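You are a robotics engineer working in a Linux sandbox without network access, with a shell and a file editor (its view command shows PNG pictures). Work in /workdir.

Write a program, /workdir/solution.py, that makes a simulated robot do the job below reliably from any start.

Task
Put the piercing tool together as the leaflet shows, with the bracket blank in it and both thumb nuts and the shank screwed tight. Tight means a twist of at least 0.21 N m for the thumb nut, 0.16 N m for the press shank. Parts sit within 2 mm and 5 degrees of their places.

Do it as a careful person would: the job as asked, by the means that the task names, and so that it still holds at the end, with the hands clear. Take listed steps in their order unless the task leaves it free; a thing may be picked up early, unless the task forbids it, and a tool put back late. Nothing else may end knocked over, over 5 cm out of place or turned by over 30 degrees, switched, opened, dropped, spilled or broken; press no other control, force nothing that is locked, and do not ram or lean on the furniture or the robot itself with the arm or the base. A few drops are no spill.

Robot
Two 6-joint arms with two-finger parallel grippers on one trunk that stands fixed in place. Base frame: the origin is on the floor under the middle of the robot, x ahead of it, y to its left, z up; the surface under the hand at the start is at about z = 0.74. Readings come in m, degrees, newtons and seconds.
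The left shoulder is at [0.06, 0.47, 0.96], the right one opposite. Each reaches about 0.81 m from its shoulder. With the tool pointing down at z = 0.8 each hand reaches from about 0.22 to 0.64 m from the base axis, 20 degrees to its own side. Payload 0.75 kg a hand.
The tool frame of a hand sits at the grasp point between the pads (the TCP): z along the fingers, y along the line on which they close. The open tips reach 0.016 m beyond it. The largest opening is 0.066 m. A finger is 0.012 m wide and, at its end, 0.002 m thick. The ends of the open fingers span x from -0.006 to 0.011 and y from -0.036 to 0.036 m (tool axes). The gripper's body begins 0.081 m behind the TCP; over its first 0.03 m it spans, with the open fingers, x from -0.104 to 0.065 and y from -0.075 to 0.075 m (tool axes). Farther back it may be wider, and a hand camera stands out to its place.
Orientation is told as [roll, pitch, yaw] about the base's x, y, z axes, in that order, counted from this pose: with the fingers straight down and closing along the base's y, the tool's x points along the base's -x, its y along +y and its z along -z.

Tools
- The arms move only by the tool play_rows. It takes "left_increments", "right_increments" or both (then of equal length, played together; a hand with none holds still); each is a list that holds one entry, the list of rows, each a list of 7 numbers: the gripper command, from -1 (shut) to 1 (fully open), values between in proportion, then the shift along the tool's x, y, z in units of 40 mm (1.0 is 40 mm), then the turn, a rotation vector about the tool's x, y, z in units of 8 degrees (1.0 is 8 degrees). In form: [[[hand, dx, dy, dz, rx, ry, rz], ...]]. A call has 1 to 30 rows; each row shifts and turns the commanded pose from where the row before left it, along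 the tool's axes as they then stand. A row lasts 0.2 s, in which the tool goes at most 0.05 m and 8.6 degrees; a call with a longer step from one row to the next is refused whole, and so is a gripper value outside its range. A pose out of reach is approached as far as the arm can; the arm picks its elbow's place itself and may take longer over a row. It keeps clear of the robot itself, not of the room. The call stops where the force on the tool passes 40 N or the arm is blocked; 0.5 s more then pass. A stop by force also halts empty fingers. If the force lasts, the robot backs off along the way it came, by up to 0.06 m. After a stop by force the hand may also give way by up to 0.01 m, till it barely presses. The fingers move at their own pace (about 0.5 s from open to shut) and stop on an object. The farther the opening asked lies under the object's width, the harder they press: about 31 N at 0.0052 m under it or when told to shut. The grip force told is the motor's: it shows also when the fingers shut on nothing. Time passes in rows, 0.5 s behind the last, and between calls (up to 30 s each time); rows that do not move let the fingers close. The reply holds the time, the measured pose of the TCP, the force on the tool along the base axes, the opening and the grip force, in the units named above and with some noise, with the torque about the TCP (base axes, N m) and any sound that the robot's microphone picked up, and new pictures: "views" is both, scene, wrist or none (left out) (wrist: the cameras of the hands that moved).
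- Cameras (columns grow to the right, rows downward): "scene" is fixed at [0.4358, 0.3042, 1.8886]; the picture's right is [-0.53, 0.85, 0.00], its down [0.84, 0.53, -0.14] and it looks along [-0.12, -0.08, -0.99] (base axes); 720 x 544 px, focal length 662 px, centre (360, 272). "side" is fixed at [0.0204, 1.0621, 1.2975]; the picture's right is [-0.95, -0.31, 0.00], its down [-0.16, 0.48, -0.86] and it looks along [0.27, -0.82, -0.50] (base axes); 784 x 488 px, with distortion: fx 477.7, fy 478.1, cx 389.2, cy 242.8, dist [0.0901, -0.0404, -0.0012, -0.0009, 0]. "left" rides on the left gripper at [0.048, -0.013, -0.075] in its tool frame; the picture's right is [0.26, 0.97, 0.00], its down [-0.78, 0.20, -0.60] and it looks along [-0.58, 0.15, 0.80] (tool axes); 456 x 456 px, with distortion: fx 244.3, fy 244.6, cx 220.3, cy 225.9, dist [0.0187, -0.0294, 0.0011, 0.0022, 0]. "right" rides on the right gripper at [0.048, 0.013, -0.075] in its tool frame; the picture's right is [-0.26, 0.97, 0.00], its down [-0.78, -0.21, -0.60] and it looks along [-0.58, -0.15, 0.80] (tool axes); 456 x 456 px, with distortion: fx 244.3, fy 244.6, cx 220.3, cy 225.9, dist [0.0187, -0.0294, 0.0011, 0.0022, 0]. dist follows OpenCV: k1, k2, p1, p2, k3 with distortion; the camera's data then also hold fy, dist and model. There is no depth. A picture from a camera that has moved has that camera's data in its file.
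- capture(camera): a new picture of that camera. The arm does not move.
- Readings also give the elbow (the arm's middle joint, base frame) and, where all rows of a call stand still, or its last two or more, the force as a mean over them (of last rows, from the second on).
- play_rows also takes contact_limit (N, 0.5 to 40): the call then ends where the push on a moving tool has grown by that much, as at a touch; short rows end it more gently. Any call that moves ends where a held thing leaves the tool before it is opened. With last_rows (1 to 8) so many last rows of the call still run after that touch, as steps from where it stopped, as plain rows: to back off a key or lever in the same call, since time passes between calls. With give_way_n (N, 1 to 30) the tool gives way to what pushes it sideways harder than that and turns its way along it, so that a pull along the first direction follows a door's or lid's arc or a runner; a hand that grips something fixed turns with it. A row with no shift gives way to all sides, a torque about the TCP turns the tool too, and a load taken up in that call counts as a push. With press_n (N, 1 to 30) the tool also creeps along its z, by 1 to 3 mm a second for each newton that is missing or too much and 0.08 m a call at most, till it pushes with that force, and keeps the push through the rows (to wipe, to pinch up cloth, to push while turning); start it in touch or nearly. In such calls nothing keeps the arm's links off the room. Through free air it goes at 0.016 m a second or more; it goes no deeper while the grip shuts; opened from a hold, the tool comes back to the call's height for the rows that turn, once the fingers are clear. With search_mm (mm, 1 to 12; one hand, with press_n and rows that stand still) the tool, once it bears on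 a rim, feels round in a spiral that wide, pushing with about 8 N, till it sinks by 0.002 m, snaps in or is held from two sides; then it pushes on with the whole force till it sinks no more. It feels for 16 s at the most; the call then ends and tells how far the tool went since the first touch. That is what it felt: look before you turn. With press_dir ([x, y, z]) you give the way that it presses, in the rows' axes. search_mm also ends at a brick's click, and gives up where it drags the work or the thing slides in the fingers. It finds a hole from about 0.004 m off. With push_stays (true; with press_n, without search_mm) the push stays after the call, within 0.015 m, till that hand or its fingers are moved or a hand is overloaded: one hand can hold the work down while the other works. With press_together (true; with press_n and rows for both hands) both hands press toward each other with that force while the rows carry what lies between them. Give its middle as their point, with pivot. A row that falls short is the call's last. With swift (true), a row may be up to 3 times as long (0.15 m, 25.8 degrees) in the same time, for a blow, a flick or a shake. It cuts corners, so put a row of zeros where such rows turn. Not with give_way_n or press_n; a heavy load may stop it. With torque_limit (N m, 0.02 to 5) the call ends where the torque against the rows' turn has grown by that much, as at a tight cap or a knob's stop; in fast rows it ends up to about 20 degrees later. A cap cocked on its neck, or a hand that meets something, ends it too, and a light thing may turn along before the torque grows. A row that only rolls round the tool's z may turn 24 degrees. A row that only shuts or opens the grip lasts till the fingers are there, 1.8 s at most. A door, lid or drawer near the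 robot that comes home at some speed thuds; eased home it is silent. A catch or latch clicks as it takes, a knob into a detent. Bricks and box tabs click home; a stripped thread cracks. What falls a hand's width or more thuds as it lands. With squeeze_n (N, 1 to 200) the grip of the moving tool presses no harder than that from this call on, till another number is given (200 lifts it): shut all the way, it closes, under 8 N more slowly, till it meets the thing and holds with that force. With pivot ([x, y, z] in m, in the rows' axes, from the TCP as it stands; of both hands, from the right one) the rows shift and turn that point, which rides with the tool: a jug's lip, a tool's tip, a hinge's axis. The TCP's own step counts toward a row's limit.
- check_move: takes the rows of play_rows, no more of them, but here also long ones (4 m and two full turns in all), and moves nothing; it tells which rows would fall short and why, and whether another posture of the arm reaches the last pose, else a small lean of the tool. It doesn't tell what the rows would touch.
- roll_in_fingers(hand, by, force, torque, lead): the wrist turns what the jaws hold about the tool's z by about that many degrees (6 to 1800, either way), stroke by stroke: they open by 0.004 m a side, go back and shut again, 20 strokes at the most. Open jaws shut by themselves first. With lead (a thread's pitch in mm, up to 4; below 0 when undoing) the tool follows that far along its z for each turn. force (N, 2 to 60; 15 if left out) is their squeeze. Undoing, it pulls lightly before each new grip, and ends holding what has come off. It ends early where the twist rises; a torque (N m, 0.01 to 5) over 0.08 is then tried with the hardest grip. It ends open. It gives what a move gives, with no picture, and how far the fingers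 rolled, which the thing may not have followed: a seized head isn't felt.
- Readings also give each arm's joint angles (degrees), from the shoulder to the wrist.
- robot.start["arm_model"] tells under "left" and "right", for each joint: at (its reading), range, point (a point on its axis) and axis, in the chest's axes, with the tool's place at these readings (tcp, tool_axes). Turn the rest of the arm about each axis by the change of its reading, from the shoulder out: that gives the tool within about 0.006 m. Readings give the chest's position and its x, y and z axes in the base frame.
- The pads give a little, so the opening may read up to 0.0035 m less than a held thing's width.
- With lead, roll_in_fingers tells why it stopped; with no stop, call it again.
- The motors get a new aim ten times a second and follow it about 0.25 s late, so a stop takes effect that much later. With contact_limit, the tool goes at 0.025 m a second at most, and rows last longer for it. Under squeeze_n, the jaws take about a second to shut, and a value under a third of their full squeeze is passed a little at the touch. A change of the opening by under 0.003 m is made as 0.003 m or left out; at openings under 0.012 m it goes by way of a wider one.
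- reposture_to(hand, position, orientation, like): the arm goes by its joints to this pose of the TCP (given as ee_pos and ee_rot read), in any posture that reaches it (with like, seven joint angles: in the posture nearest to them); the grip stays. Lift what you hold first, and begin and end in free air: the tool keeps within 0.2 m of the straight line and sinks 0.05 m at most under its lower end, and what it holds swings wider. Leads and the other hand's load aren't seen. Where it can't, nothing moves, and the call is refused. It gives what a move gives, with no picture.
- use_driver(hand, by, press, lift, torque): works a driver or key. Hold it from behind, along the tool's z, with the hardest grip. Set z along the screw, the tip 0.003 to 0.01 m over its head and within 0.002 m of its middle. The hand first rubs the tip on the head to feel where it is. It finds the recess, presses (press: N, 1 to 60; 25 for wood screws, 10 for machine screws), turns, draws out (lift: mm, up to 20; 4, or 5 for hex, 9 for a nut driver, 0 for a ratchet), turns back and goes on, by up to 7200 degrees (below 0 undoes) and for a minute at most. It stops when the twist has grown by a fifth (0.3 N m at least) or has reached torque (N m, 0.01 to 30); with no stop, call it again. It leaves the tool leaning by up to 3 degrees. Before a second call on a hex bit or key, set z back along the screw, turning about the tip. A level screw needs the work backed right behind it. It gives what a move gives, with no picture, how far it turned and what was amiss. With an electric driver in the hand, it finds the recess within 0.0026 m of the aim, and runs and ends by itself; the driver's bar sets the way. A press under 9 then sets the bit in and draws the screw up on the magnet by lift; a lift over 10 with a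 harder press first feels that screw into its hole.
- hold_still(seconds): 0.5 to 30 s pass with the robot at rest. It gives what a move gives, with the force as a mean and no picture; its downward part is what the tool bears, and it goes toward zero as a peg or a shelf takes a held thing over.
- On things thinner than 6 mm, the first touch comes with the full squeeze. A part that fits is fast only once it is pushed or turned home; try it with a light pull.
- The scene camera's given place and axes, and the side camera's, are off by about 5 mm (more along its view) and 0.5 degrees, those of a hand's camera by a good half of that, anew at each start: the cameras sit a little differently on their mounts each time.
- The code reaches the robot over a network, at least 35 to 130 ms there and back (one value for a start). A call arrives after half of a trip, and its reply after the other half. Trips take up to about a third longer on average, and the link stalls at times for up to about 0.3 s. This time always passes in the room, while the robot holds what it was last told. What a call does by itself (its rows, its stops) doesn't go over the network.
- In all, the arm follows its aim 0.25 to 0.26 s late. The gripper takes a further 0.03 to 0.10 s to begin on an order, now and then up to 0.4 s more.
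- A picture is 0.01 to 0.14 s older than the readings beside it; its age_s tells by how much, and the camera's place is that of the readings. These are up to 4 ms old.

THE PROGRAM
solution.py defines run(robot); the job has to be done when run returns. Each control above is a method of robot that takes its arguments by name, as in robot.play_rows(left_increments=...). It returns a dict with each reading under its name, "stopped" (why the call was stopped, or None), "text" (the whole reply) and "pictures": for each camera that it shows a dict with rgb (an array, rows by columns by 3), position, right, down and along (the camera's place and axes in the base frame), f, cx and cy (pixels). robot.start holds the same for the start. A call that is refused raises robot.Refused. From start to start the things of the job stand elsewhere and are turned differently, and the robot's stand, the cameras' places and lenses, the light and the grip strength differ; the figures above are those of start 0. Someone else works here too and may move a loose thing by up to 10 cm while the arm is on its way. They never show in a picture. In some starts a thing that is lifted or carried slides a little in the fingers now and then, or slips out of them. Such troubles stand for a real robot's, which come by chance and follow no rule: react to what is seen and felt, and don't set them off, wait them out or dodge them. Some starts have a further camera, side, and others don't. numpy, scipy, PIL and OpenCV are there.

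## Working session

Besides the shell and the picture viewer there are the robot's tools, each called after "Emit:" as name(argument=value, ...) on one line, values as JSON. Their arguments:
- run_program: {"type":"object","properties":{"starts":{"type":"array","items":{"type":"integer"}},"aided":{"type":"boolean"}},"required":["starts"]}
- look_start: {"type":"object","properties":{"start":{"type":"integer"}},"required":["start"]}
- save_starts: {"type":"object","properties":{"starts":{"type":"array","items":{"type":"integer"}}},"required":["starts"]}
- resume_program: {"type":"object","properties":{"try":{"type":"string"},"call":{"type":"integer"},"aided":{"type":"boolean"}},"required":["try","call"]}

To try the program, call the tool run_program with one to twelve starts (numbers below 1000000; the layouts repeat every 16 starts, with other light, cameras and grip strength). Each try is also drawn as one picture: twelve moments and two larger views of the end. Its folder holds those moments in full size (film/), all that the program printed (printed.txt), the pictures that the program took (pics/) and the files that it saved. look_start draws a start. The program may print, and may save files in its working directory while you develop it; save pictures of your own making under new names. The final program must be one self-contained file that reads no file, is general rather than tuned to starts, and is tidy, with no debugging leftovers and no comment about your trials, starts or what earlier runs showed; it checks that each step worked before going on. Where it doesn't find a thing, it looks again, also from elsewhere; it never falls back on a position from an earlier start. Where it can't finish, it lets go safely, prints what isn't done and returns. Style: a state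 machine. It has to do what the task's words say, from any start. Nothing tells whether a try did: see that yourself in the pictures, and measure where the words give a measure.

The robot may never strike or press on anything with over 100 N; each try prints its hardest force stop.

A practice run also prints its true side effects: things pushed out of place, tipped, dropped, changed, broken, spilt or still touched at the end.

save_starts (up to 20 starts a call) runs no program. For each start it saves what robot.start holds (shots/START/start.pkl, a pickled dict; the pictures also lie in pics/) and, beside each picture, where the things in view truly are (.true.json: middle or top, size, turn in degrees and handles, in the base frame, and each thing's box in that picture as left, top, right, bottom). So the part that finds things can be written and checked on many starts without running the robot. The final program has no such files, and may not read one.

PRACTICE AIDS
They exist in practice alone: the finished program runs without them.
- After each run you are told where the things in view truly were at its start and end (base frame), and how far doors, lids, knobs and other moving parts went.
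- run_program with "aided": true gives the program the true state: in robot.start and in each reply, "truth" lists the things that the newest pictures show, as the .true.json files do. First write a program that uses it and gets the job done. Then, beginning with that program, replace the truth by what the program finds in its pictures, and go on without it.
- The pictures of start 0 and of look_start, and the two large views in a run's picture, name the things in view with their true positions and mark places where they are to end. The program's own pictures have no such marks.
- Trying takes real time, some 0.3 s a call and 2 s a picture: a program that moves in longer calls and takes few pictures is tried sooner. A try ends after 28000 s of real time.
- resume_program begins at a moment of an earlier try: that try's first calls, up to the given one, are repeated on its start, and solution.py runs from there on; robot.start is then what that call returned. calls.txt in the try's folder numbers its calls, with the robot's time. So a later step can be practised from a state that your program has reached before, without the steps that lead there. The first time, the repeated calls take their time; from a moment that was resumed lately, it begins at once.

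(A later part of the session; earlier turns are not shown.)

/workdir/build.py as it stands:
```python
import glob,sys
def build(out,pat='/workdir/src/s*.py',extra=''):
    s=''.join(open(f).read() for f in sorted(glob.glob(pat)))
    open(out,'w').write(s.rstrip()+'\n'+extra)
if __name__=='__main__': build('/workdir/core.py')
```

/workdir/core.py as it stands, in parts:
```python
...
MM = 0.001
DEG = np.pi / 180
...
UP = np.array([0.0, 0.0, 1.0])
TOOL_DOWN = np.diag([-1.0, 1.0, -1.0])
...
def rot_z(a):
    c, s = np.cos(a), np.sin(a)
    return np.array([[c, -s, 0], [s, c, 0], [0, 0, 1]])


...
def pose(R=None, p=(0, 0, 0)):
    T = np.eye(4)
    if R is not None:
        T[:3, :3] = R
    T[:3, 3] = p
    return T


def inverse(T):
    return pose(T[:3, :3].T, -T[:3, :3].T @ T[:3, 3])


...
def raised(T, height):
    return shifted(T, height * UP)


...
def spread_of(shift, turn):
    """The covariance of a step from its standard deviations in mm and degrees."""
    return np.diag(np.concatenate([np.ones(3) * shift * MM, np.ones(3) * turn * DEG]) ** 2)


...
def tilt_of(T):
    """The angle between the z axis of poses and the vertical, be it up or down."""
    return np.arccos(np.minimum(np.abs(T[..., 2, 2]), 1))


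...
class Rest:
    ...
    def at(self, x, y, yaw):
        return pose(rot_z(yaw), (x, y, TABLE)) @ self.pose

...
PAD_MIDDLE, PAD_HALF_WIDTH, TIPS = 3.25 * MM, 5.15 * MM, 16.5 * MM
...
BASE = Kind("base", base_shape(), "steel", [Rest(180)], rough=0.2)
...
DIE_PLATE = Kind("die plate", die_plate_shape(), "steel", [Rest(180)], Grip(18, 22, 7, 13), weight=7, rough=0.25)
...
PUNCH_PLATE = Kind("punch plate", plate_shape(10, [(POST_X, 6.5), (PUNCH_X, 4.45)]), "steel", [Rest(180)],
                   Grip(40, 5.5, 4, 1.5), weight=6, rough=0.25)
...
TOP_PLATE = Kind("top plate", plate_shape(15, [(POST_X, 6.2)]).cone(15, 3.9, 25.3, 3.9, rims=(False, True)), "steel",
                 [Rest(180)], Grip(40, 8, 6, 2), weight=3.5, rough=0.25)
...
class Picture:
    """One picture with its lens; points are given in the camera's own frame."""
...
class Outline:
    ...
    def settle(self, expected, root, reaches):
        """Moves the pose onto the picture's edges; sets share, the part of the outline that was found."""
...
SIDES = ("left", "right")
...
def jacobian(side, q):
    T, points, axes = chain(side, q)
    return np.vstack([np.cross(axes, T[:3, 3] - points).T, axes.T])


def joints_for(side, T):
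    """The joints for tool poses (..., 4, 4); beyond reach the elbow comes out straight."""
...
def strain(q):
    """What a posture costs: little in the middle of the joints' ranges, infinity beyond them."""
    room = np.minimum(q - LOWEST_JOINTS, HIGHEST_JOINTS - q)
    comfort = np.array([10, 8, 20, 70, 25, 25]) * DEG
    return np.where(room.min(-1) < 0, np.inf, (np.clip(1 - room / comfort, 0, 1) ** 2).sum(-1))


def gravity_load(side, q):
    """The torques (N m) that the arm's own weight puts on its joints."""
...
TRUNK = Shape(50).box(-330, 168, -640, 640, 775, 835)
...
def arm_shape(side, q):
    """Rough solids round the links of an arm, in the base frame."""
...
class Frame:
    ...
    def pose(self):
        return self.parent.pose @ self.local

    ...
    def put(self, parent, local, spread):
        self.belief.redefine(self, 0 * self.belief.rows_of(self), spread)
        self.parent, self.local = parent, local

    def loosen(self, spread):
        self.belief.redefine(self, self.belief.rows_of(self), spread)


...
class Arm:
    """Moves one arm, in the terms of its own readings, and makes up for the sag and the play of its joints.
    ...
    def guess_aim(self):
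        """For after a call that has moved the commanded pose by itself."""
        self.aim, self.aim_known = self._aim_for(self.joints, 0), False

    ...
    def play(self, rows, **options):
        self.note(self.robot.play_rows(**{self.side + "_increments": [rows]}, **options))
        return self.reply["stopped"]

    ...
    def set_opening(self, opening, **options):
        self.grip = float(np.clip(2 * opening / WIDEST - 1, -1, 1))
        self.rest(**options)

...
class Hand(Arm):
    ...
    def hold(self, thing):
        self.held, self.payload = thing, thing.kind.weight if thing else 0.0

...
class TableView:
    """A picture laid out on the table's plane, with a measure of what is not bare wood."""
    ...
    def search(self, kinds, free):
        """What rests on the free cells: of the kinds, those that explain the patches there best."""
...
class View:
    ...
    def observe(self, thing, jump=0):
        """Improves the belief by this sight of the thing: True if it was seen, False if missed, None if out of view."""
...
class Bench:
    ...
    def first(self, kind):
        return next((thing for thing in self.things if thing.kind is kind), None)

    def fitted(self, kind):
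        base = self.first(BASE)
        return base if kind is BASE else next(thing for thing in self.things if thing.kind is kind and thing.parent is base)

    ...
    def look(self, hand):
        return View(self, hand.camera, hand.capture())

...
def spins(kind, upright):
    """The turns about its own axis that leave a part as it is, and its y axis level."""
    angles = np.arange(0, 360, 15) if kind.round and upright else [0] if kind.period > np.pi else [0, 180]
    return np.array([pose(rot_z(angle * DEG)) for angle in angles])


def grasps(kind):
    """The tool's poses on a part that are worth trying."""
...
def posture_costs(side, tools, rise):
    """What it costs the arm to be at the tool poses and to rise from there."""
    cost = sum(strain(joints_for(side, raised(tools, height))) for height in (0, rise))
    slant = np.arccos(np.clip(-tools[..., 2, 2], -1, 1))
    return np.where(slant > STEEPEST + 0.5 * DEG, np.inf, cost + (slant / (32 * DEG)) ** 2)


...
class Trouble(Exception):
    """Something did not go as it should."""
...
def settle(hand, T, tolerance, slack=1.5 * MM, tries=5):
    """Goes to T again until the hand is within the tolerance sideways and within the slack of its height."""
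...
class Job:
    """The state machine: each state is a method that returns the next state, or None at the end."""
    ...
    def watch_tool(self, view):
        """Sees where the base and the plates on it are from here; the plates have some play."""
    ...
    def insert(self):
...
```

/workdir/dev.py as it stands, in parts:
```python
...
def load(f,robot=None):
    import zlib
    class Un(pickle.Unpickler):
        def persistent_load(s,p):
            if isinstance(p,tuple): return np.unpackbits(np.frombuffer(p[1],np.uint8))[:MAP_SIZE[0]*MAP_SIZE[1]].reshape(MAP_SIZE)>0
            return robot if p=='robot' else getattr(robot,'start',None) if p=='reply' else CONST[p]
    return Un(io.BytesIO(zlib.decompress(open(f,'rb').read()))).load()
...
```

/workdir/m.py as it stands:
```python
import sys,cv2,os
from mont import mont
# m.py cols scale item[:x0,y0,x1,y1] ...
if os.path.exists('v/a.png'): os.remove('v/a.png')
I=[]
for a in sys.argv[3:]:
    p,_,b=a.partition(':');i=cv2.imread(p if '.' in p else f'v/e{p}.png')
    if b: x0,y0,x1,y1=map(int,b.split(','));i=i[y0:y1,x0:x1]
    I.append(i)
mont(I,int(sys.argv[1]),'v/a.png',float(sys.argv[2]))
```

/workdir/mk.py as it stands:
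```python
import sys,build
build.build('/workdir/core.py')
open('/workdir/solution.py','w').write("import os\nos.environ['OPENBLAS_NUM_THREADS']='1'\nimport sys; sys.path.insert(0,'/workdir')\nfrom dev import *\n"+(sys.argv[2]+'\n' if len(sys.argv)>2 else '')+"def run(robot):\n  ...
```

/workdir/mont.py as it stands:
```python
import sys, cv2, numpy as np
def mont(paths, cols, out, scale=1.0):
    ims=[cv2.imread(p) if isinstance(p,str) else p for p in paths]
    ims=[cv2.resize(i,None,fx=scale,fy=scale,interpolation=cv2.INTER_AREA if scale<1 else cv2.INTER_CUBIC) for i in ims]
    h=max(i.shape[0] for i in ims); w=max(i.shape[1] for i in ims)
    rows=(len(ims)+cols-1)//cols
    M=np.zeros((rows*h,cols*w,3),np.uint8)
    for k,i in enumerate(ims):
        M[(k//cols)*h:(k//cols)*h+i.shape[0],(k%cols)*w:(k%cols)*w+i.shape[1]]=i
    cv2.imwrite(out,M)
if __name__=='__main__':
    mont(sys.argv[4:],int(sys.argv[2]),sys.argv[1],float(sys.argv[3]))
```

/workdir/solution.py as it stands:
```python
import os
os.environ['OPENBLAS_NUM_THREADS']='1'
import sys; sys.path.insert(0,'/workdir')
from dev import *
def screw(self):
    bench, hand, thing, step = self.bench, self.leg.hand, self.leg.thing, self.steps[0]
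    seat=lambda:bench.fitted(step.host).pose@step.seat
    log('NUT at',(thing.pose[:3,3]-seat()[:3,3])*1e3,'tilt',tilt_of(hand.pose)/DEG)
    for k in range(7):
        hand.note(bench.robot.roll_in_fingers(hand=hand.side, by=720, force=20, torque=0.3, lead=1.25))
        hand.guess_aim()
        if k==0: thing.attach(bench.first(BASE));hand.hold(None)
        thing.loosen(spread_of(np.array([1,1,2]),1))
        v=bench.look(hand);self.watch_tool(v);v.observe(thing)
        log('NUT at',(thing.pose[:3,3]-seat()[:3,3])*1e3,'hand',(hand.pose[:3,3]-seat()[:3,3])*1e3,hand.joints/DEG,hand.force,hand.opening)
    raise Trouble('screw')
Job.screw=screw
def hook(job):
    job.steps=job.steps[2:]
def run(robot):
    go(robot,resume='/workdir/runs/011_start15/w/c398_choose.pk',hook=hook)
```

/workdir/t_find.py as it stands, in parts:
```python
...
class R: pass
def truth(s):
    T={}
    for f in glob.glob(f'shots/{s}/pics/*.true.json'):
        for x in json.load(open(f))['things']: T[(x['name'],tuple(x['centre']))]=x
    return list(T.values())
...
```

```bash
cd /workdir && sed -n '/^\[398/,/^\[466/p' runs/014_start15/log.txt | grep -v "see.* base\|see.* die plate" | cut -c1-150 | awk '!/move/ || (NR>45)' | tail -52; python m.py 3 0.55 runs/014_start15/w/o{466,483,515,526,530,532}.jpg
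```

```text
[404 657s]    grip r 49.0 -> 49.0 0.0 
[408 662s]    see408 top plate True 0.93 n972 d1.6 [ 0.2  0.5 -0.8  0.2 -0.1  0.1]
[409 663s]    grip r 0.0 -> 39.8 20.8 
[409 663s] STATE lift top plate cpu 2
[411 665s]    see411 top plate True 0.93 n874 d0.5 [-0.3 -0.2  0.3  0.2 -0.1 -0. ]
[411 665s] STATE set_down top plate cpu 2
[413 670s]    see413 top plate True 0.91 n914 d0.3 [-0.2 -0.   0.1  0.  -0.  -0.1]
[421 681s]    grip r 45.0 -> 45.4 1.1 
[422 683s] STATE choose top plate cpu 3
[425 692s]    survey425 0.3s +  - 
[425 692s]    plan top plate(327,-1,105) 0.0s left lean -0 cost 1.2 stop None
[425 692s] STATE pick top plate cpu 3
[426 693s]    grip l 66.0 -> 65.8 0.1 
[429 702s]    see429 top plate True 0.95 n798 d5.2 [ 0.5 -1.7 -1.4 -0.7 -0.2 -0.1]
[429 702s]    see429 piercing punch True 0.52 n320 d1.3 [-2.7 -1.1 -0.3  0.1 -0.4 -1.3]
[430 704s]    grip l 49.0 -> 48.7 0.1 
[436 709s]    see436 top plate True 0.92 n988 d1.9 [ 0.6  0.3 -0.7 -0.3 -0.1 -0.2]
[437 711s]    grip l 0.0 -> 39.8 21.1 
[437 711s] STATE lift top plate cpu 4
[438 713s]    move l 30.0 off [ 1.7 -3.1  2.7 -0.6 -0.3 -0.1] F [ 1.8 -2.6 -5.4] b [ 0.1  0.6 -0.9  0.1  0.2 -0. ] 
[439 714s]    see439 top plate True 0.92 n897 d0.4 [ 0.2  0.2  0.2 -0.3 -0.2 -0. ]
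[439 714s] STATE bring top plate cpu 4
[440 717s]    move l 174.9 off [-3.6 -0.6 -1.3  0.6  0.5 -0.1] F [ 0.4 -0.5 -1.1] b [-0.2  0.7 -1.   0.1  0.4 -0.1] 
[440 717s] STATE line_up top plate cpu 4
[441 718s]    see441 top plate True 0.92 n899 d0.7 [-0.6  0.2  0.3  0.1  0.1 -0.1]
[442 719s]    move l 3.9 off [-0.9  0.9 -0.6  0.2  0.2 -0. ] F [ 3.  -1.7 -2.4] b [-0.2  0.7 -0.9  0.1  0.5 -0.1] 
[443 719s]    move l 1.4 off [-1.2  1.  -1.3  0.3  0.3 -0. ] F [-0.4 -1.2 -4.3] b [-0.2  0.8 -0.8  0.1  0.6 -0.1] 
[444 720s]    move l 2.1 off [ 0.7 -0.6  1.3 -0.1 -0.1 -0. ] F [-1.9  1.8 -4.1] b [-0.2  0.8 -0.9  0.1  0.6 -0.1] 
[445 721s]    move l 1.5 off [-0.4  0.4 -2.   0.2  0.2 -0. ] F [-4.8  4.8 -3.6] b [-0.2  0.9 -1.   0.1  0.7 -0.1] 
[446 722s]    move l 2.1 off [ 0.5 -0.4 -0.7 -0.1 -0.1 -0. ] F [-1.3  1.1 -5.4] b [-0.2  1.  -1.   0.1  0.6 -0.1] 
[447 723s]    see447 top plate True 0.88 n878 d0.6 [-0.4  0.2  0.3 -0.  -0.   0. ]
[448 724s]    move l 1.4 off [-0.1 -0.3  1.5  0.   0.1 -0. ] F [-1.8  1.8 -3.2] b [-0.2  1.  -1.2  0.1  0.7 -0.1] 
[448 724s] STATE insert top plate cpu 5
[449 725s]    move l 3.1 off [-0.9  0.5 -0.1  0.1  0.3 -0. ] F [ 3.7 -2.5 -2.4] b [-0.2  1.  -1.1  0.1  0.8 -0. ] 
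[450 726s]    move l 3.0 off [-0.6  0.7 -0.8  0.1  0.1 -0.1] F [ 2.7 -3.4 -2.2] b [-0.2  0.9 -1.   0.1  0.7 -0. ] 
[451 728s]    move l 2.4 off [-0.3  0.6  0.1  0.1  0.1 -0.1] F [-1.9  2.3 -1.3] b [-0.2  0.9 -1.1  0.1  0.7 -0. ] 
[452 729s]    move l 1.7 off [ 0.2  0.1  1.4 -0.1 -0.2 -0.1] F [ 0.4  0.1 -2. ] b [-0.2  0.8 -1.1  0.1  0.7 -0. ] 
[453 730s]    move l 10.0 off [-2.1  2.3  0.1  0.   0.  -0. ] F [ 0.6 -1.  -0.1] b [-0.2  0.5 -0.3  0.1  0.5 -0. ] 
[454 731s]    move l 10.6 off [-0.3  0.1  3.1 -0.2 -0.2 -0. ] F [-1.3  0.9 -1.4] b [-0.2  0.6 -1.   0.1  0.7 -0. ] 
[455 732s]    move l 6.1 off [-0.2 -0.   2.3 -0.2 -0.2 -0.1] F [-4.6  4.5 -2.2] b [-0.2  0.7 -0.9  0.1  0.6 -0. ] 
[456 733s]    move l 3.8 off [ 0.4 -0.7  1.9 -0.3 -0.3 -0.1] F [ 1.2 -1.4 -2.1] b [-0.2  0.8 -1.1  0.1  0.6 -0. ] 
[457 734s]    move l 3.6 off [-0.1 -0.   1.7 -0.2 -0.1 -0.1] F [-1.4  2.5 -1.9] b [-0.2  0.8 -1.   0.1  0.6 -0. ] 
[458 735s]    move l 5.2 off [ 0.8 -0.9  3.7 -0.4 -0.4 -0.1] F [ 0.  -1.4 -1.3] b [-0.2  0.7 -1.2  0.1  0.7 -0. ] 
[459 737s]    move l 5.3 off [ 0.8 -1.1  4.8 -0.5 -0.4 -0. ] F [-0.1 -0.7  2.3] b [-0.2  0.6 -1.1  0.1  0.7 -0. ] 
[460 738s]    move l 6.5 off [ 0.9 -1.2  6.2 -0.6 -0.5 -0. ] F [ 1.2 -0.9  7.4] b [-0.2  0.5 -1.1  0.1  0.7 -0. ] 
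[461 740s]    move l 7.8 off [ 0.9 -1.2  7.8 -0.6 -0.5 -0.1] F [ 0.8 -0.6  7. ] b [-0.2  0.4 -1.2  0.1  0.7 -0. ] 
[462 742s]    move l 9.4 off [ 0.9 -1.2  9.3 -0.7 -0.6 -0. ] F [-6.   5.3  6.9] b [-0.2  0.2 -1.   0.1  0.7 -0. ] 
[462 742s] STATE release top plate cpu 5
[463 743s]    grip l 45.0 -> 44.8 0.0 
[464 745s]    move l 37.2 off [-0.5  1.   1.9 -0.2 -0.4  0. ] F [ 0.7 -0.3 -2.2] b [-0.2  0.5 -0.6  0.1  0.5 -0.1] 
[464 745s] STATE check top plate cpu 5
[465 748s]    move l 75.2 off [ 2.  -1.8  1.4 -0.4 -0.4 -0.4] F [ 1.2 -0.7 -1.6] b [-0.2  0.6 -1.   0.1  0.4  0.1] 
```

View /workdir/v/a.png

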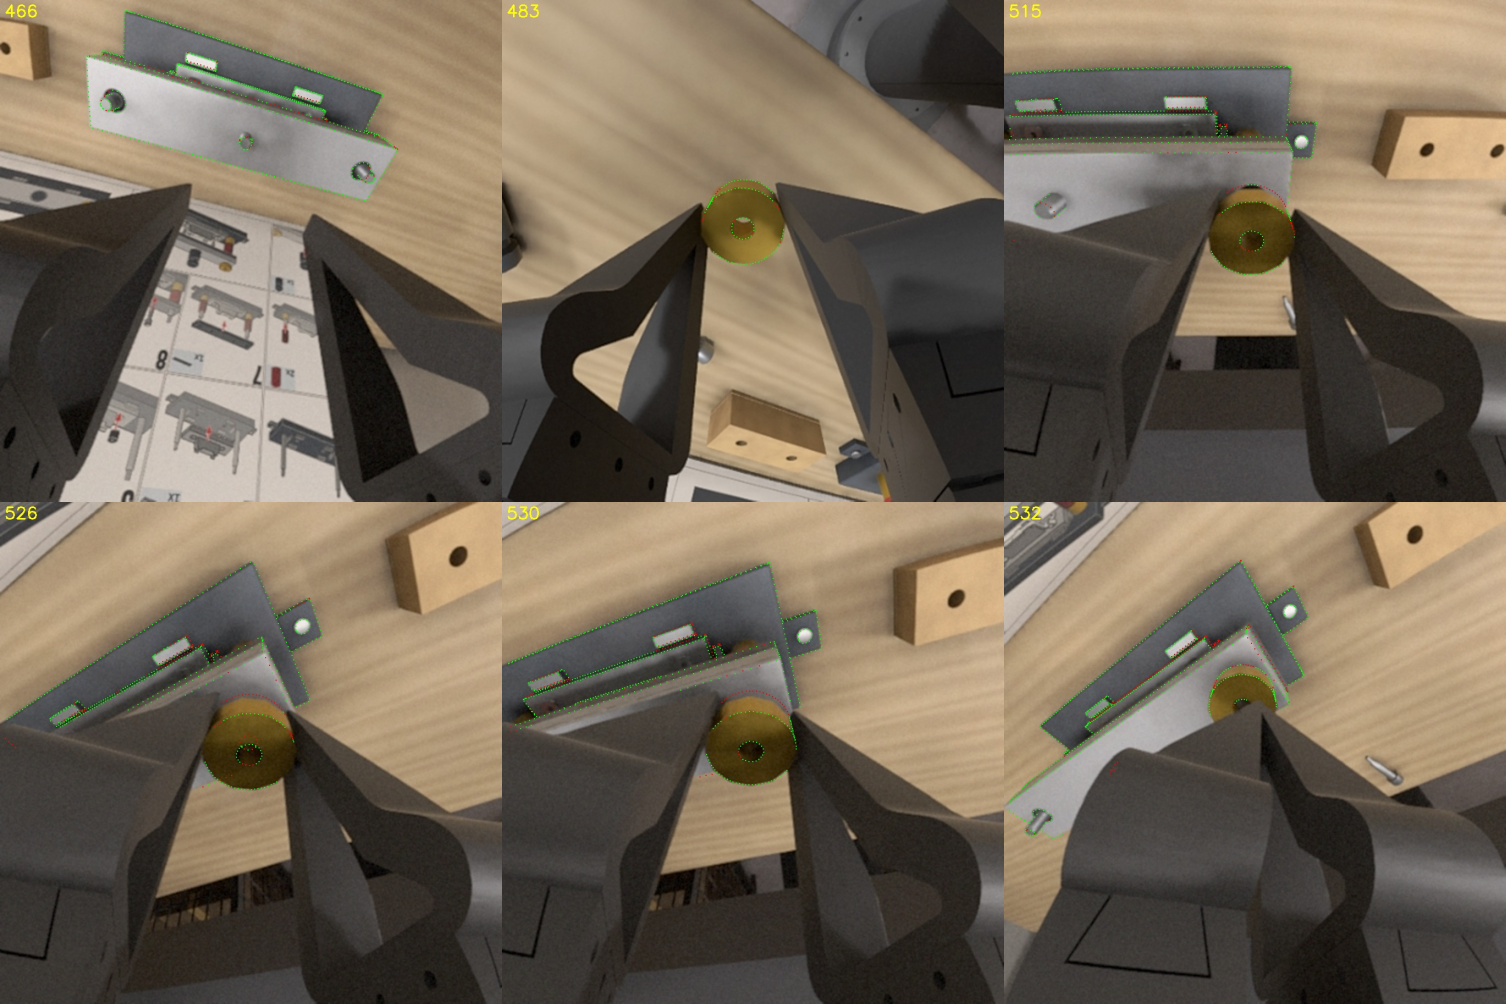

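```bash
cd /workdir && cat > /tmp/x.py <<'E'
def screw(self):
    bench, hand, thing, step = self.bench, self.leg.hand, self.leg.thing, self.steps[0]
    base=bench.first(BASE)
    seat=lambda:bench.fitted(step.host).pose@step.seat
    def tq(): return np.array(hand.reply[hand.side+'_ft_torque'])
    def roll(a,per=20,**k):
        n=int(abs(a)/per)+1
        r=hand.play([[hand.grip,0,0,0,0,0,a/n/8]]*n,**k)
        hand.aim=hand.aim+[0,0,0,0,0,a*DEG]
        if r: hand.guess_aim()
        return r
    hand.set_opening(40*MM);hand.hold(None)
    thing.put(base,inverse(base.pose)@raised(seat(),8*MM),spread_of(np.array([.4,.4,2]),1))
    def grip_pose():
        y=hand.pose[:3,1];R=rot_z(np.arctan2(-y[0],y[1]))@TOOL_DOWN
        return pose(R,seat()[:3,3]*[1,1,0]+UP*(thing.pose[2,3]+4*MM+TIPS))
    for k in range(9):
        settle(hand,grip_pose(),1*MM)
        roll(-140-hand.joints[5]/DEG)
        thing.loosen(spread_of(np.array([.1,.1,1]),.2))
        v=bench.look(hand);self.watch_tool(v);v.observe(thing)
        settle(hand,grip_pose(),.8*MM)
        log('NUT at',(thing.pose[:3,3]-seat()[:3,3])*1e3,'hand',(hand.pose[:3,3]-seat()[:3,3])*1e3,hand.joints/DEG,hand.force,tq()*100)
        hand.set_opening(0);S=[]
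        for j in range(7):
            r=roll(40,10,torque_limit=0.3);S.append(f"{tq()[2]:.2f}/{(hand.aim[5]-hand.joints[5])/DEG:.1f}")
            if r: break
        log('NUT torques',*S,r,hand.force,hand.opening,(hand.pose[:3,3]-seat()[:3,3])*1e3)
        if r:
            for j in range(24):
                q=hand.joints[5];roll(1.5 if j<14 else 5,5);log('NUT more',f'{hand.joints[5]/DEG:.1f}',f"{(hand.aim[5]-hand.joints[5])/DEG:.1f}",tq()*100,hand.opening)
        hand.set_opening(40*MM)
        if r: break
    v=bench.look(hand);self.watch_tool(v);v.observe(thing)
    log('NUT at',(thing.pose[:3,3]-seat()[:3,3])*1e3)
    raise Trouble('screw')
Job.screw=screw
E
python mk.py "resume='/workdir/runs/014_start15/w/c524_screw.pk'" "$(cat /tmp/x.py)"
```

```text
(no output)
```

Emit:
resume_program(try="014_start15", call=524, aided=true)

```text
start 15: the program ran to its end; ended at 1067 s after 187 calls; force stops 0; side effects: ds nut2 is still touched; picture: runs/015_start15/film.png
truly, at the start (base frame, m): die plate middle [0.445, 0.282, 0.759], turned -14.0 degrees; bracket blank middle [0.314, 0.532, 0.75], turned -51.0 degrees; punch plate middle [0.53, 0.516, 0.745], turned -120.0 degrees; top plate middle [0.501, -0.291, 0.753], turned -124.0 degrees; die bush middle [0.353, 0.111, 0.747], turned 179.0 degrees; brass spacer middle [0.341, 0.317, 0.75], turned -116.0 degrees; die spring middle [0.575, 0.33, 0.759], turned 171.0 degrees; piercing punch middle [0.25, -0.028, 0.745], turned -68.0 degrees; die bush middle [0.364, 0.424, 0.747], turned 49.0 degrees; brass spacer middle [0.341, 0.197, 0.75], turned 128.0 degrees; die spring middle [0.248, 0.11, 0.759], turned 63.0 degrees; piercing punch middle [0.374, -0.226, 0.745], turned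 165.0 degrees; thumb nut middle [0.696, -0.215, 0.747], turned 99.0 degrees; thumb nut middle [0.262, -0.242, 0.747], turned -81.0 degrees; press shank middle [0.345, -0.349, 0.753], turned -155.0 degrees; leaflet middle [0.613, 0.045, 0.883], turned -90.0 degrees
truly, at the end (base frame, m): die plate middle [0.435, 0.105, 0.777], turned 90.0 degrees; bracket blank middle [0.435, 0.105, 0.782], turned -90.0 degrees; punch plate middle [0.435, 0.104, 0.821], turned 90.0 degrees; top plate middle [0.435, 0.105, 0.839], turned -90.0 degrees; die bush middle [0.435, 0.064, 0.765], turned 88.0 degrees; brass spacer middle [0.435, 0.188, 0.768], turned 4.0 degrees; die spring middle [0.435, 0.02, 0.797], turned 141.0 degrees; piercing punch middle [0.25, -0.028, 0.745], turned -68.0 degrees; die bush middle [0.436, 0.146, 0.765], turned 150.0 degrees; brass spacer middle [0.436, 0.021, 0.768], turned 172.0 degrees; die spring middle [0.436, 0.189, 0.797], turned 82.0 degrees; piercing punch middle [0.374, -0.226, 0.745], turned 165.0 degrees; thumb nut middle [0.696, -0.215, 0.747], turned 99.0 degrees; thumb nut middle [0.435, 0.021, 0.848], turned -47.0 degrees; press shank middle [0.345, -0.349, 0.753], turned -155.0 degrees; leaflet middle [0.613, 0.045, 0.883], turned -90.0 degrees
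EXC Trouble('screw') File "solution.py", line 40, in screw
end screw thumb nut on the right calls 711 t 1067 cpu 4
```

```bash
cd /workdir && grep  "NUT\|reply\|see.*nut" runs/015_start15/log.txt | cut -c1-200
```

```text
[529 844s]    see529 thumb nut True 0.67 n420 d1.7 [-0.3  0.6 -2.2 -0.2 -0.2 -0. ]
[532 846s] NUT at [-0.2  0.4  5.8] hand [ 0.1 -0.1 26.3] [ -48.6   58.8   30.5   -2.3   92.5 -139.5] [ 2.6 -2.8 -1.7] [-2.  3.  0.]
[540 858s] NUT torques 0.02/0.4 0.03/0.3 0.09/0.5 0.09/0.5 0.07/0.5 0.08/0.8 0.07/0.6 None [ 7.8 -9.2  0.2] 0.0272 [ 1.7 -0.9 27.4]
[546 867s]    see546 thumb nut True 0.68 n432 d0.8 [-0.1  0.  -0.6 -0.1  0.2  0. ]
[551 871s] NUT at [-0.2  0.4  5.2] hand [-1.7  2.3 23.8] [ -48.5   59.2   30.2   -2.4   93.5 -139.8] [-0.6  0.5  0. ] [-1. -2.  0.]
[559 883s] NUT torques 0.10/0.4 0.15/0.6 0.09/0.6 0.07/0.5 0.04/0.4 0.03/0.5 0.09/0.4 None [-5.4  5.3  0. ] 0.0272 [-4.3  0.6 23.4]
[563 889s]    see563 thumb nut True 0.67 n413 d1.1 [ 0.   0.1 -1.1  0.   0.1  0. ]
[568 893s] NUT at [-0.2  0.5  4.1] hand [ 1.1 -1.8 29.5] [ -48.6   59.2   29.3   -2.2   93.  -139.7] [-3.9  4.5 -1.5] [-4. -1.  2.]
[576 905s] NUT torques 0.12/0.5 0.14/0.4 0.06/0.4 0.04/0.4 0.04/0.4 0.04/0.5 0.09/0.6 None [-0.8  0.9 -0.1] 0.0272 [ 3.  -1.1 29.4]
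[584 914s]    see584 thumb nut True 0.66 n393 d1.1 [ 0.   0.1 -1.  -0.   0.1  0. ]
[589 918s] NUT at [-0.2  0.6  3.1] hand [-1.1  1.1 26.3] [ -48.6   60.7   26.8   -2.3   95.7 -139.9] [-1.2  2.4  0.4] [ 4.  4. -4.]
[597 931s] NUT torques 0.06/0.3 0.08/0.3 0.07/0.5 0.07/0.3 0.05/0.4 0.08/0.2 0.06/0.2 None [ 3.5 -5.7  4.1] 0.0272 [-0.1 -0.5 25. ]
[605 940s]    see605 thumb nut True 0.67 n417 d0.9 [ 0.1 -0.  -0.8  0.  -0.2  0. ]
[606 941s] NUT at [-0.2  0.5  2.4] hand [-0.4 -0.1 21.9] [ -48.5   59.1   30.9   -2.5   92.  -139.9] [ 1.1 -0.1  1.7] [3. 4. 0.]
[614 953s] NUT torques 0.10/0.6 0.04/0.6 0.03/0.4 0.11/0.3 0.05/0.4 0.04/0.4 0.10/0.4 None [-2.1  2.   0. ] 0.0272 [ 0.5 -0.4 19.2]
[622 962s]    see622 thumb nut True 0.69 n376 d1.4 [-0.1  0.  -1.4  0.  -0.2 -0. ]
[627 967s] NUT at [-0.2  0.6  1.1] hand [-0.3 -0.  19.8] [ -48.5   59.9   29.6   -2.5   92.9 -139.5] [-3.5  4.7  0. ] [ 3. -2.  3.]
[635 978s] NUT torques 0.05/0.4 0.10/0.2 0.04/0.3 0.10/0.2 0.04/0.6 0.05/0.2 0.04/0.1 None [ 3.8 -4.7  4.6] 0.0272 [ 0.5 -0.6 18.6]
[641 986s]    see641 thumb nut True 0.66 n397 d1.8 [-0.1  0.3 -1.6  0.2 -0.   0. ]
[642 987s] NUT at [-0.2  0.7 -0.4] hand [-0.3  0.6 20.2] [ -48.5   57.9   33.4   -2.5   90.2 -139.7] [ 4.4 -3.6  0.5] [ 3. -1. -1.]
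[650 999s] NUT torques 0.08/0.3 0.06/0.3 0.05/0.3 0.07/0.3 0.09/0.2 0.07/0.3 0.09/0.3 None [-4.7  4.3  0.9] 0.0272 [-1.5 -0.  18.8]
[654 1005s]    see654 thumb nut True 0.62 n440 d0.9 [ 0.1 -0.2  0.  -0.2 -0.1  0. ]
[659 1009s] NUT at [-0.2  0.6 -0.3] hand [ 0.9 -1.5 21.5] [ -48.6   58.8   31.4   -2.2   91.2 -139.6] [-5.2  6.3 -0.3] [-3. -6.  2.]
[667 1022s] NUT torques 0.08/0.6 0.13/0.4 0.08/0.6 0.05/0.6 0.08/0.4 0.07/0.1 0.08/0.3 None [-6.3  6.2 -0.3] 0.0272 [ 1.8 -1.  20.1]
[674 1030s]    see674 thumb nut True 0.75 n298 d1.7 [ 0.1  0.2 -1.5  0.3 -0.   0. ]
[679 1034s] NUT at [-0.2  0.7 -1.8] hand [-0.9  0.8 15.8] [ -48.5   59.1   32.    -2.5   91.2 -139.8] [ 3.8 -2.7  6.2] [  3. -18.   0.]
[685 1044s]    reply play_rows ['stopped in row 5 (left hand): the held thing left the tool; the commanded pose is now the measured one']
[685 1044s] NUT torques 0.13/0.3 0.08/0.2 0.31/0.8 0.44/1.1 -0.03/-0.3 stopped in row 5 (left hand): the held thing left the tool; the commanded pose is now the measured one [ 2.4 -1.2 -0.2] 0.0 [ 8. 
[686 1045s] NUT more 61.0 -0.0 [-4. -9.  5.] 0.0
[687 1046s] NUT more 62.4 0.1 [ 1. -3.  6.] 0.0
[688 1047s] NUT more 63.8 0.1 [-4.  0.  4.] 0.0
[689 1048s] NUT more 65.3 0.2 [-4. -1. -1.] 0.0
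[690 1049s] NUT more 66.6 0.3 [-2. -6.  3.] 0.0
[691 1049s] NUT more 68.2 0.2 [0. 8. 3.] 0.0
[692 1050s] NUT more 69.7 0.2 [-1. -5.  1.] 0.0
[693 1051s] NUT more 71.5 -0.1 [7. 2. 4.] 0.0
[694 1052s] NUT more 72.9 0.1 [0. 1. 4.] 0.0
[695 1053s] NUT more 74.1 0.4 [-3. -3.  4.] 0.0
[696 1054s] NUT more 75.8 0.1 [ 0. -6.  2.] 0.0
[697 1054s] NUT more 77.3 0.2 [3. 1. 3.] 0.0
[698 1055s] NUT more 78.9 -0.0 [ 6.  2. -2.] 0.0
[699 1056s] NUT more 80.4 0.1 [ 0. -6.  3.] 0.0
[700 1057s] NUT more 85.3 0.2 [-4. -4.  3.] 0.0
[701 1058s] NUT more 90.5 -0.0 [0. 6. 1.] 0.0
[702 1059s] NUT more 95.2 0.2 [ 0. -6.  8.] 0.0
[703 1060s] NUT more 100.5 -0.1 [6. 3. 3.] 0.0
[704 1061s] NUT more 105.6 -0.1 [-2.  4.  5.] 0.0
[705 1062s] NUT more 110.1 0.4 [ 2. 11.  8.] 0.0
[706 1063s] NUT more 115.1 0.4 [-5. -8.  3.] 0.0
[707 1064s] NUT more 120.5 -0.0 [-2. -5.  6.] 0.0
[708 1065s] NUT more 125.3 0.2 [-3. -7.  9.] 0.0
[709 1066s] NUT more 130.6 -0.2 [ 4. -2.  4.] 0.0
[711 1067s]    see711 thumb nut True 0.76 n47 d3.7 [ 0.4 -0.9 -0.2  0.2  0.2 -0. ]
[711 1067s] NUT at [-0.1  0.4 -1.9]
```

```bash
cd /workdir && sed -n '/^\[540/,/^\[589/p' runs/015_start15/log.txt | grep -v "see\|grip" | cut -c1-150
```

```text
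[540 858s] NUT torques 0.02/0.4 0.03/0.3 0.09/0.5 0.09/0.5 0.07/0.5 0.08/0.8 0.07/0.6 None [ 7.8 -9.2  0.2] 0.0272 [ 1.7 -0.9 27.4]
[542 860s]    move l 2.9 off [-1.3  1.7 -2.6  0.4  0.3 -0.2] F [ 6.3 -5.9  0. ] b [-0.1  1.3 -1.5  0.1  0.9 -0. ] 
[543 861s]    move l 3.4 off [ 1.5 -1.7  4.1 -0.5 -0.5 -0.1] F [-5.6  6.7 -1.3] b [-0.1  1.3 -2.1  0.1  1.   0. ] 
[544 862s]    move l 4.5 off [ 0.4 -0.7  0.7 -0.1 -0.  -0.1] F [ 0.5 -0.2  0.9] b [-0.1  1.5 -2.6  0.1  1.1  0. ] 
[547 868s]    move l 1.9 off [-1.3  0.4 -1.7  0.2  0.4 -0. ] F [-0.9  1.7 -0.6] b [-0.1  1.6 -2.5  0.1  1.2  0. ] 
[548 868s]    move l 2.2 off [-0.9  0.7  1.7  0.   0.1  0. ] F [ 5.7 -6.8 -0.5] b [-0.1  1.3 -2.1  0.   1.1  0. ] 
[549 869s]    move l 2.1 off [-1.3  1.6 -3.4  0.2  0.1  0.1] F [ 3.  -3.4 -0.4] b [-0.1  0.8 -0.7  0.1  0.8  0. ] 
[550 870s]    move l 3.8 off [ 2.7 -2.3  8.2 -0.4 -0.6 -0. ] F [ 0.9 -0.3 -0.8] b [-0.1  1.3 -2.9  0.1  1.3  0. ] 
[551 871s]    move l 8.9 off [-1.7  2.2 -1.8  0.6  0.3  0. ] F [-0.6  0.5  0. ] b [-0.1  1.1 -2.1  0.1  1.3 -0. ] 
[551 871s] NUT at [-0.2  0.4  5.2] hand [-1.7  2.3 23.8] [ -48.5   59.2   30.2   -2.4   93.5 -139.8] [-0.6  0.5  0. ] [-1. -2.  0.]
[559 883s] NUT torques 0.10/0.4 0.15/0.6 0.09/0.6 0.07/0.5 0.04/0.4 0.03/0.5 0.09/0.4 None [-5.4  5.3  0. ] 0.0272 [-4.3  0.6 23.4]
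[561 885s]    move l 4.7 off [ 0.6  0.6 -1.2  0.1  0.2  0. ] F [-0.9  0.9 -1.8] b [-0.1  1.4 -2.5  0.1  1.4  0. ] 
[564 890s]    move l 4.4 off [-0.3  1.4 -3.9  0.3 -0.   0.1] F [ 5.2 -5.4  0.9] b [-0.1  1.1 -1.4  0.2  1.1  0. ] 
[565 891s]    move l 4.0 off [ 0.7 -1.6  2.5 -0.5 -0.2 -0.2] F [ 5.2 -5.1 -0.9] b [-0.1  1.  -1.6  0.1  1.   0.1] 
[566 892s]    move l 3.0 off [-0.4 -1.1  2.3 -0.3 -0.  -0.2] F [ 2.7 -2.7 -0.1] b [-0.1  0.9 -1.8  0.1  1.1  0.1] 
[567 892s]    move l 2.7 off [-1.3  0.8 -3.5  0.4  0.6 -0.2] F [-6.   6.8 -0.7] b [-0.1  1.3 -1.9  0.   1.2  0.2] 
[568 893s]    move l 3.9 off [ 1.3 -1.8  4.8 -0.4 -0.4 -0.2] F [-3.9  4.5 -1.5] b [-0.1  1.5 -3.   0.   1.5  0.2] 
[568 893s] NUT at [-0.2  0.5  4.1] hand [ 1.1 -1.8 29.5] [ -48.6   59.2   29.3   -2.2   93.  -139.7] [-3.9  4.5 -1.5] [-4. -1.  2.]
[576 905s] NUT torques 0.12/0.5 0.14/0.4 0.06/0.4 0.04/0.4 0.04/0.4 0.04/0.5 0.09/0.6 None [-0.8  0.9 -0.1] 0.0272 [ 3.  -1.1 29.4]
[578 907s]    move l 6.5 off [ 0.1  1.4 -3.7  0.6  0.2 -0. ] F [-2.2  2.5  1.2] b [-0.1  1.9 -3.3  0.1  1.6  0.2] 
[579 908s]    move l 4.0 off [ 0.3  0.7 -2.7  0.3 -0.   0. ] F [-3.  2. -2.] b [-0.1  2.  -3.2  0.2  1.6  0.2] 
[580 909s]    move l 2.9 off [-0.5 -0.1  3.3 -0.1 -0.   0. ] F [ 5.3 -6.1 -0.5] b [-0.1  1.8 -3.2  0.2  1.7  0.2] 
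[581 909s]    move l 3.4 off [-1.8  2.2 -1.8  0.4  0.4  0. ] F [-1.3  1.7 -0.2] b [-0.1  1.4 -2.2  0.2  1.5  0.2] 
[582 910s]    move l 3.2 off [ 0.5 -0.8  3.6 -0.7 -0.6  0. ] F [ 6.3 -7.7 -0.3] b [-0.1  0.5 -0.8  0.2  1.   0.2] 
[585 915s]    move l 9.0 off [ 0.9 -2.2  1.3 -0.7 -0.2  0.2] F [-4.6  5.5  0.2] b [-0.1  0.4 -1.   0.1  0.9  0.2] 
[586 916s]    move l 2.6 off [-0.4 -1.1 -5.   0.2  0.3  0.1] F [-6.5  6.8 -0.9] b [-0.1  1.1 -1.6  0.   0.9  0.1] 
[587 917s]    move l 5.1 off [ 1.1 -0.9  2.5 -0.2 -0.2  0.1] F [-2.7  3.3 -1.3] b [-0.1  1.4 -2.6  0.   1.2  0.1] 
[588 918s]    move l 2.7 off [-0.7  0.5  2.   0.1  0.1  0.1] F [-2.   3.5  1.4] b [-0.1  1.2 -2.5  0.   1.3  0. ] 
[589 918s]    move l 2.2 off [-1.2  1.2  2.7  0.3  0.3  0.1] F [-1.2  2.4  0.4] b [-0.1  1.2 -2.8 -0.   1.6  0. ] 
```

```bash
cd /workdir && sed -n 1,25p t_find.py | cut -c1-220; ls shots | head -30; cat shots/2/pics/*scene.true.json | head -c 700
```

```text
import build; build.build('core.py')
from core import *
import pickle,sys,json,glob,time
from mont import mont
class R: pass
def truth(s):
    T={}
    for f in glob.glob(f'shots/{s}/pics/*.true.json'):
        for x in json.load(open(f))['things']: T[(x['name'],tuple(x['centre']))]=x
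    return list(T.values())
def draw(V,finds):
    a=(V.matter*V.known*200+~V.known*60).astype(np.uint8);a=np.dstack([a]*3)
    for f in finds:
        c=cv2.findContours(V.silhouette(f.kind.shape,f.pose).astype(np.uint8),cv2.RETR_EXTERNAL,cv2.CHAIN_APPROX_NONE)[0];cv2.drawContours(a,c,-1,(0,0,255),1)
    a=np.ascontiguousarray(a[::-1,::-1])
    for f in finds:
        r,c=np.array(MAP_SIZE)-(np.array(f.place[:2])-MAP_CORNER)/CELL;cv2.putText(a,f.kind.name.split()[-1][:3]+f.kind.name[:1]+str(f.kind.rests.index(f.rest)),(int(c)+6,int(r)-6),0,.4,(0,255,0),1)
    return a[70:450,100:780]
if __name__=='__main__':
  I=[]
  for s in map(int,sys.argv[1:]):
    d=pickle.load(open(f'shots/{s}/start.pkl','rb'));P=Picture(d['pictures']['scene']);r=R();r.start=d;t0=time.process_time()
    sc=[(TRUNK,np.eye(4),8*MM)]+[(arm_shape(h,Arm(r,h).joints),np.eye(4),8*MM) for h in SIDES]
    V=TableView(P,P.told_pose,sc);F=V.search(KINDS,V.known);T=truth(s);out=[];used=set()
    for f in F:
0
1
10
11
12
13
14
15
2
3
4
5
6
7
8
9
{"time_s": 0.0, "things": [{"name": "die plate", "centre": [0.396, 0.257, 0.759], "size": [0.128, 0.044, 0.038], "yaw": -103.0, "tilt": 0, "foot_top_z": [0.74, 0.777], "box": [452, 139, 531, 178]}, {"name": "bracket blank", "centre": [0.517, 0.356, 0.75], "size": [0.106, 0.033, 0.02], "yaw": -88.0, "tilt": 0, "foot_top_z": [0.74, 0.76], "box": [542, 179, 604, 220]}, {"name": "punch plate", "centre": [0.704, 0.329, 0.745], "size": [0.2, 0.04, 0.01], "yaw": 135.0, "tilt": 0, "foot_top_z": [0.74, 0.75], "box": [578, 246, 640, 366]}, {"name": "top plate", "centre": [0.598, -0.355, 0.753], "size": [0.2, 0.04, 0.026], "yaw": -25.0, "tilt": 0, "foot_top_z": [0.74, 0.765], "box": [189, 352, 222, 479
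```

```bash
cd /workdir && tail -32 runs/010_start7/log.txt | grep -v "see" | cut -c1-200 | head -30
```

```text
[369 674s] STATE choose punch plate cpu 32
[370 680s]    move l 686.1 off [-0.5  0.8  2.  -0.5  0.1  0.6] F [0.8 2.6 0.2] b [ 0.   0.  -1.  -0.1  0.7  0. ] 
[372 681s]    survey372 0.2s +  - 
[372 681s]    plan punch plate(688,545,65) 0.0s left lean 26 cost 7.7 stop None
[372 681s] STATE pick punch plate cpu 32
[373 682s]    grip l 66.0 -> 65.9 0.0 
[374 689s]    move l 690.2 off [-0.5 -1.2 -0.6 -0.4 -0.1  0.1] F [-5.8  0.1  0.8] b [-0.  -0.2  0.3 -0.1 -0.1 -0.1] 
[376 691s]    grip l 49.0 -> 49.0 0.0 
[377 693s]    move l 24.6 off [ 2.3 -0.5 -0.5 -0.1 -0.2 -0.3] F [ 1.8 -0.5  0.5] b [-0.   0.3 -0.5 -0.2 -0.   0.1] 
[378 694s]    move l 2.3 off [-0.4  0.3  0.2  0.1  0.1 -0. ] F [-2.5 -0.3 -1.8] b [-0.   0.3 -0.5 -0.2  0.   0.1] 
[379 696s]    move l 20.1 off [-3.  -0.4 -0.4 -0.1  0.9 -0.3] F [-3.1 -0.6  3.4] b [-0.   0.1 -0.2 -0.3  0.2  0.4] 7 
[381 698s]    move l 3.1 off [-0.5 -0.6 -0.2 -0.1  0.1  0.2] F [-4.5 -0.3  0.7] b [-0.   0.1 -0.2 -0.3  0.3  0.3] 
[382 699s]    grip l 0.0 -> 39.7 31.4 
[382 699s] STATE lift punch plate cpu 33
[383 701s]    move l 30.0 off [ -9.2   0.3 -28.2  -0.    2.5   0.2] F [ 16.8  -1.3 -12.3] b [-0.   1.8  0.  -0.3  0.2  0.2] 
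[384 702s] STATE bring punch plate cpu 33
[385 703s]    reply play_rows ['stops so far: 1, the hardest at 40 N', 'stopped in row 4 (left hand): the force on the tool passed its limit at 40 N (the readings are from after the stop); the command
[385 703s]    move l 433.2 off [ 175.7  370.6 -123.1    8.1    1.3  155.6] F [-8.1  0.3  0.2] b [-0.   1.8  0.  -0.3  0.2  0.2] stopped in row 4 (
[385 703s] EXC Traceback (most recent call last):
  File "/workdir/dev.py", line 109, in go
    state=job.advance(state) if hasattr(job,'advance') else state()
                                                            ~~~~~^^
  File "/workdir/core.py", line 1922, in bring
    travel(bench, hand, self.tool_over_seat(step.entry + HOVER))
    ~~~~~~^^^^^^^^^^^^^^^^^^^^^^^^^^^^^^^^^^^^^^^^^^^^^^^^^^^^^^
  File "/workdir/core.py", line 1660, in travel
    raise Trouble(stopped)
core.Trouble: stopped in row 4 (left hand): the force on the tool passed its limit at 40 N (the readings are from after the stop); the commanded pose is now the measured one
```

```bash
cd /workdir && cat > /tmp/l.py <<'E'
import sys;sys.path.insert(0,'/workdir')
from t_find import *
def best(kind,T):
    out=[]
    for side in SIDES:
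        for sp in spins(kind,True):
            for g in grasps(kind):
                t=T@sp@g;q=joints_for(side,raised(t,.01))
                if np.isfinite(strain(q)):
                    L=gravity_load(side,q)-kind.weight*jacobian(side,q)[2]
                    out.append((L[1],L[2],side[0],tilt_of(t)/DEG,posture_costs(side,t[None],.04)[0]))
    if not out: return 'none'
    a=min(out,key=lambda o:o[4]);b=min(out)
    return f"{a[2]} {a[0]:.1f}/{a[1]:.1f}@{a[3]:.0f} min {b[0]:.1f}@{b[3]:.0f}"
for s in range(16):
    T=truth(s);d=pickle.load(open(f'shots/{s}/start.pkl','rb'));P=Picture(d['pictures']['scene']);r=R();r.start=d
    sc=[(TRUNK,np.eye(4),8*MM)]+[(arm_shape(h,Arm(r,h).joints),np.eye(4),8*MM) for h in SIDES]
    V=TableView(P,P.told_pose,sc);F=[f for f in V.search([BASE],V.known)]
    o=[]
    for k in (DIE_PLATE,PUNCH_PLATE,TOP_PLATE):
        x=[t for t in T if t['name']==k.name]
        if x: x=x[0];o.append(f"{k.name[:3]}({x['centre'][0]:.2f},{x['centre'][1]:.2f}) "+best(k,k.rests[0].at(*x['centre'][:2],x['yaw']*DEG)))
    if F: B=F[0].pose;o.append(f"SEAT({B[0,3]:.2f},{B[1,3]:.2f}) "+best(DIE_PLATE,raised(B,.03))+' ; '+best(PUNCH_PLATE,raised(B,.12)))
    print(s,' | '.join(o))
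E
python /tmp/l.py
```

```text
0 die(0.28,0.36) l 5.7/2.5@10 min 5.3@15 | pun(0.51,0.52) l 9.7/3.9@0 min 8.9@44 | top(0.49,-0.03) r 11.4/4.5@15 min 10.9@44 | SEAT(0.63,0.10) none ; none
1 die(0.24,0.33) l 5.7/2.4@10 min 4.3@26 | pun(0.42,0.33) l 8.5/3.5@0 min 7.2@44 | top(0.49,-0.19) r 9.9/3.9@0 min 8.6@44 | SEAT(0.64,0.20) l 13.8/5.7@38 min 13.7@44 ; l 13.0/5.5@44 min 13.0@44
2 die(0.40,0.26) l 9.1/3.9@0 min 8.7@32 | pun(0.70,0.33) l 13.3/5.6@26 min 12.8@44 | top(0.60,-0.35) r 10.7/4.2@0 min 9.3@44 | SEAT(0.80,-0.02) none ; none
3 die(0.30,0.13) l 9.5/4.0@0 min 9.0@38 | pun(0.52,0.13) l 12.4/4.9@0 min 11.2@44 | top(0.49,-0.21) r 9.5/3.7@0 min 8.8@44 | SEAT(0.68,0.11) none ; none
4 die(0.37,0.41) l 7.4/3.2@6 min 6.3@38 | pun(0.53,0.52) l 10.2/4.1@0 min 10.2@20 | top(0.58,-0.19) r 11.3/4.5@6 min 9.9@38 | SEAT(0.71,0.22) none ; none
5 die(0.39,0.41) l 7.9/3.4@3 min 6.8@15 | pun(0.59,0.44) l 11.5/4.6@0 min 11.5@10 | top(0.58,-0.23) r 11.1/4.3@0 min 10.9@44 | SEAT(0.72,0.07) none ; none
6 die(0.29,0.17) l 8.6/3.7@0 min 7.6@15 | pun(0.46,0.56) l 9.0/3.7@0 min 7.5@38 | top(0.48,-0.35) r 8.5/3.4@0 min 7.4@20 | SEAT(0.62,0.13) l 13.9/5.9@38 min 13.8@44 ; l 13.2/5.7@38 min 13.1@44
7 die(0.46,0.45) l 9.2/4.0@0 min 8.0@20 | pun(0.69,0.54) l 13.1/5.3@26 min 12.8@44 | top(0.69,-0.19) none | SEAT(0.74,0.12) none ; none
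8 die(0.29,0.29) l 6.8/3.0@6 min 6.1@32 | pun(0.51,0.38) l 10.2/4.1@0 min 9.5@44 | top(0.62,-0.26) r 11.4/4.5@6 min 10.0@32 | SEAT(0.67,0.09) none ; none
9 die(0.27,-0.02) l 12.2/5.0@0 min 9.7@44 | pun(0.46,0.37) l 9.0/3.7@0 min 7.6@44 | top(0.50,-0.04) r 11.3/4.4@10 min 10.3@44 | SEAT(0.68,0.00) none ; none
10 die(0.22,0.32) l 5.4/2.2@15 min 4.5@20 | pun(0.39,0.27) l 8.5/3.5@0 min 7.2@44 | top(0.55,-0.32) r 9.8/3.8@0 min 9.2@44 | SEAT(0.60,0.19) l 13.5/5.6@20 min 13.4@44 ; l 12.8/5.3@32 min 12.8@44
11 die(0.35,0.38) l 7.0/3.1@6 min 6.8@10 | pun(0.56,0.39) l 11.1/4.5@0 min 10.7@38 | top(0.64,-0.26) r 11.6/4.5@26 min 11.5@32 | SEAT(0.72,0.07) none ; none
12 die(0.25,0.22) l 7.4/3.2@3 min 6.8@10 | pun(0.55,0.51) l 10.6/4.3@0 min 10.6@10 | top(0.57,-0.22) r 11.1/4.3@0 min 9.5@32 | SEAT(0.37,0.16) l 9.8/4.4@0 min 8.8@44 ; l 9.1/4.7@0 min 7.9@44
13 die(0.26,0.12) l 9.3/4.0@0 min 7.7@38 | pun(0.49,0.32) l 10.0/4.0@0 min 9.6@38 | top(0.50,-0.34) r 8.8/3.4@0 min 8.6@26 | SEAT(0.38,0.05) l 11.8/5.0@0 min 10.5@44 ; l 11.1/5.0@0 min 9.7@44
14 die(0.29,0.27) l 7.3/3.1@6 min 5.7@38 | pun(0.54,0.35) l 10.8/4.3@0 min 10.8@10 | top(0.62,-0.35) r 11.0/4.2@0 min 10.3@44 | SEAT(0.63,-0.23) r 13.6/5.7@15 min 12.9@44 ; r 12.7/5.6@20 min 12.1@44
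15 die(0.45,0.28) l 9.9/4.2@0 min 8.7@20 | pun(0.53,0.52) l 10.2/4.1@0 min 9.4@44 | top(0.50,-0.29) r 9.3/3.7@0 min 7.9@44 | SEAT(0.65,0.13) l 14.1/6.1@44 min 14.1@44 ; l 13.4/5.9@44 min 13.4@44
```

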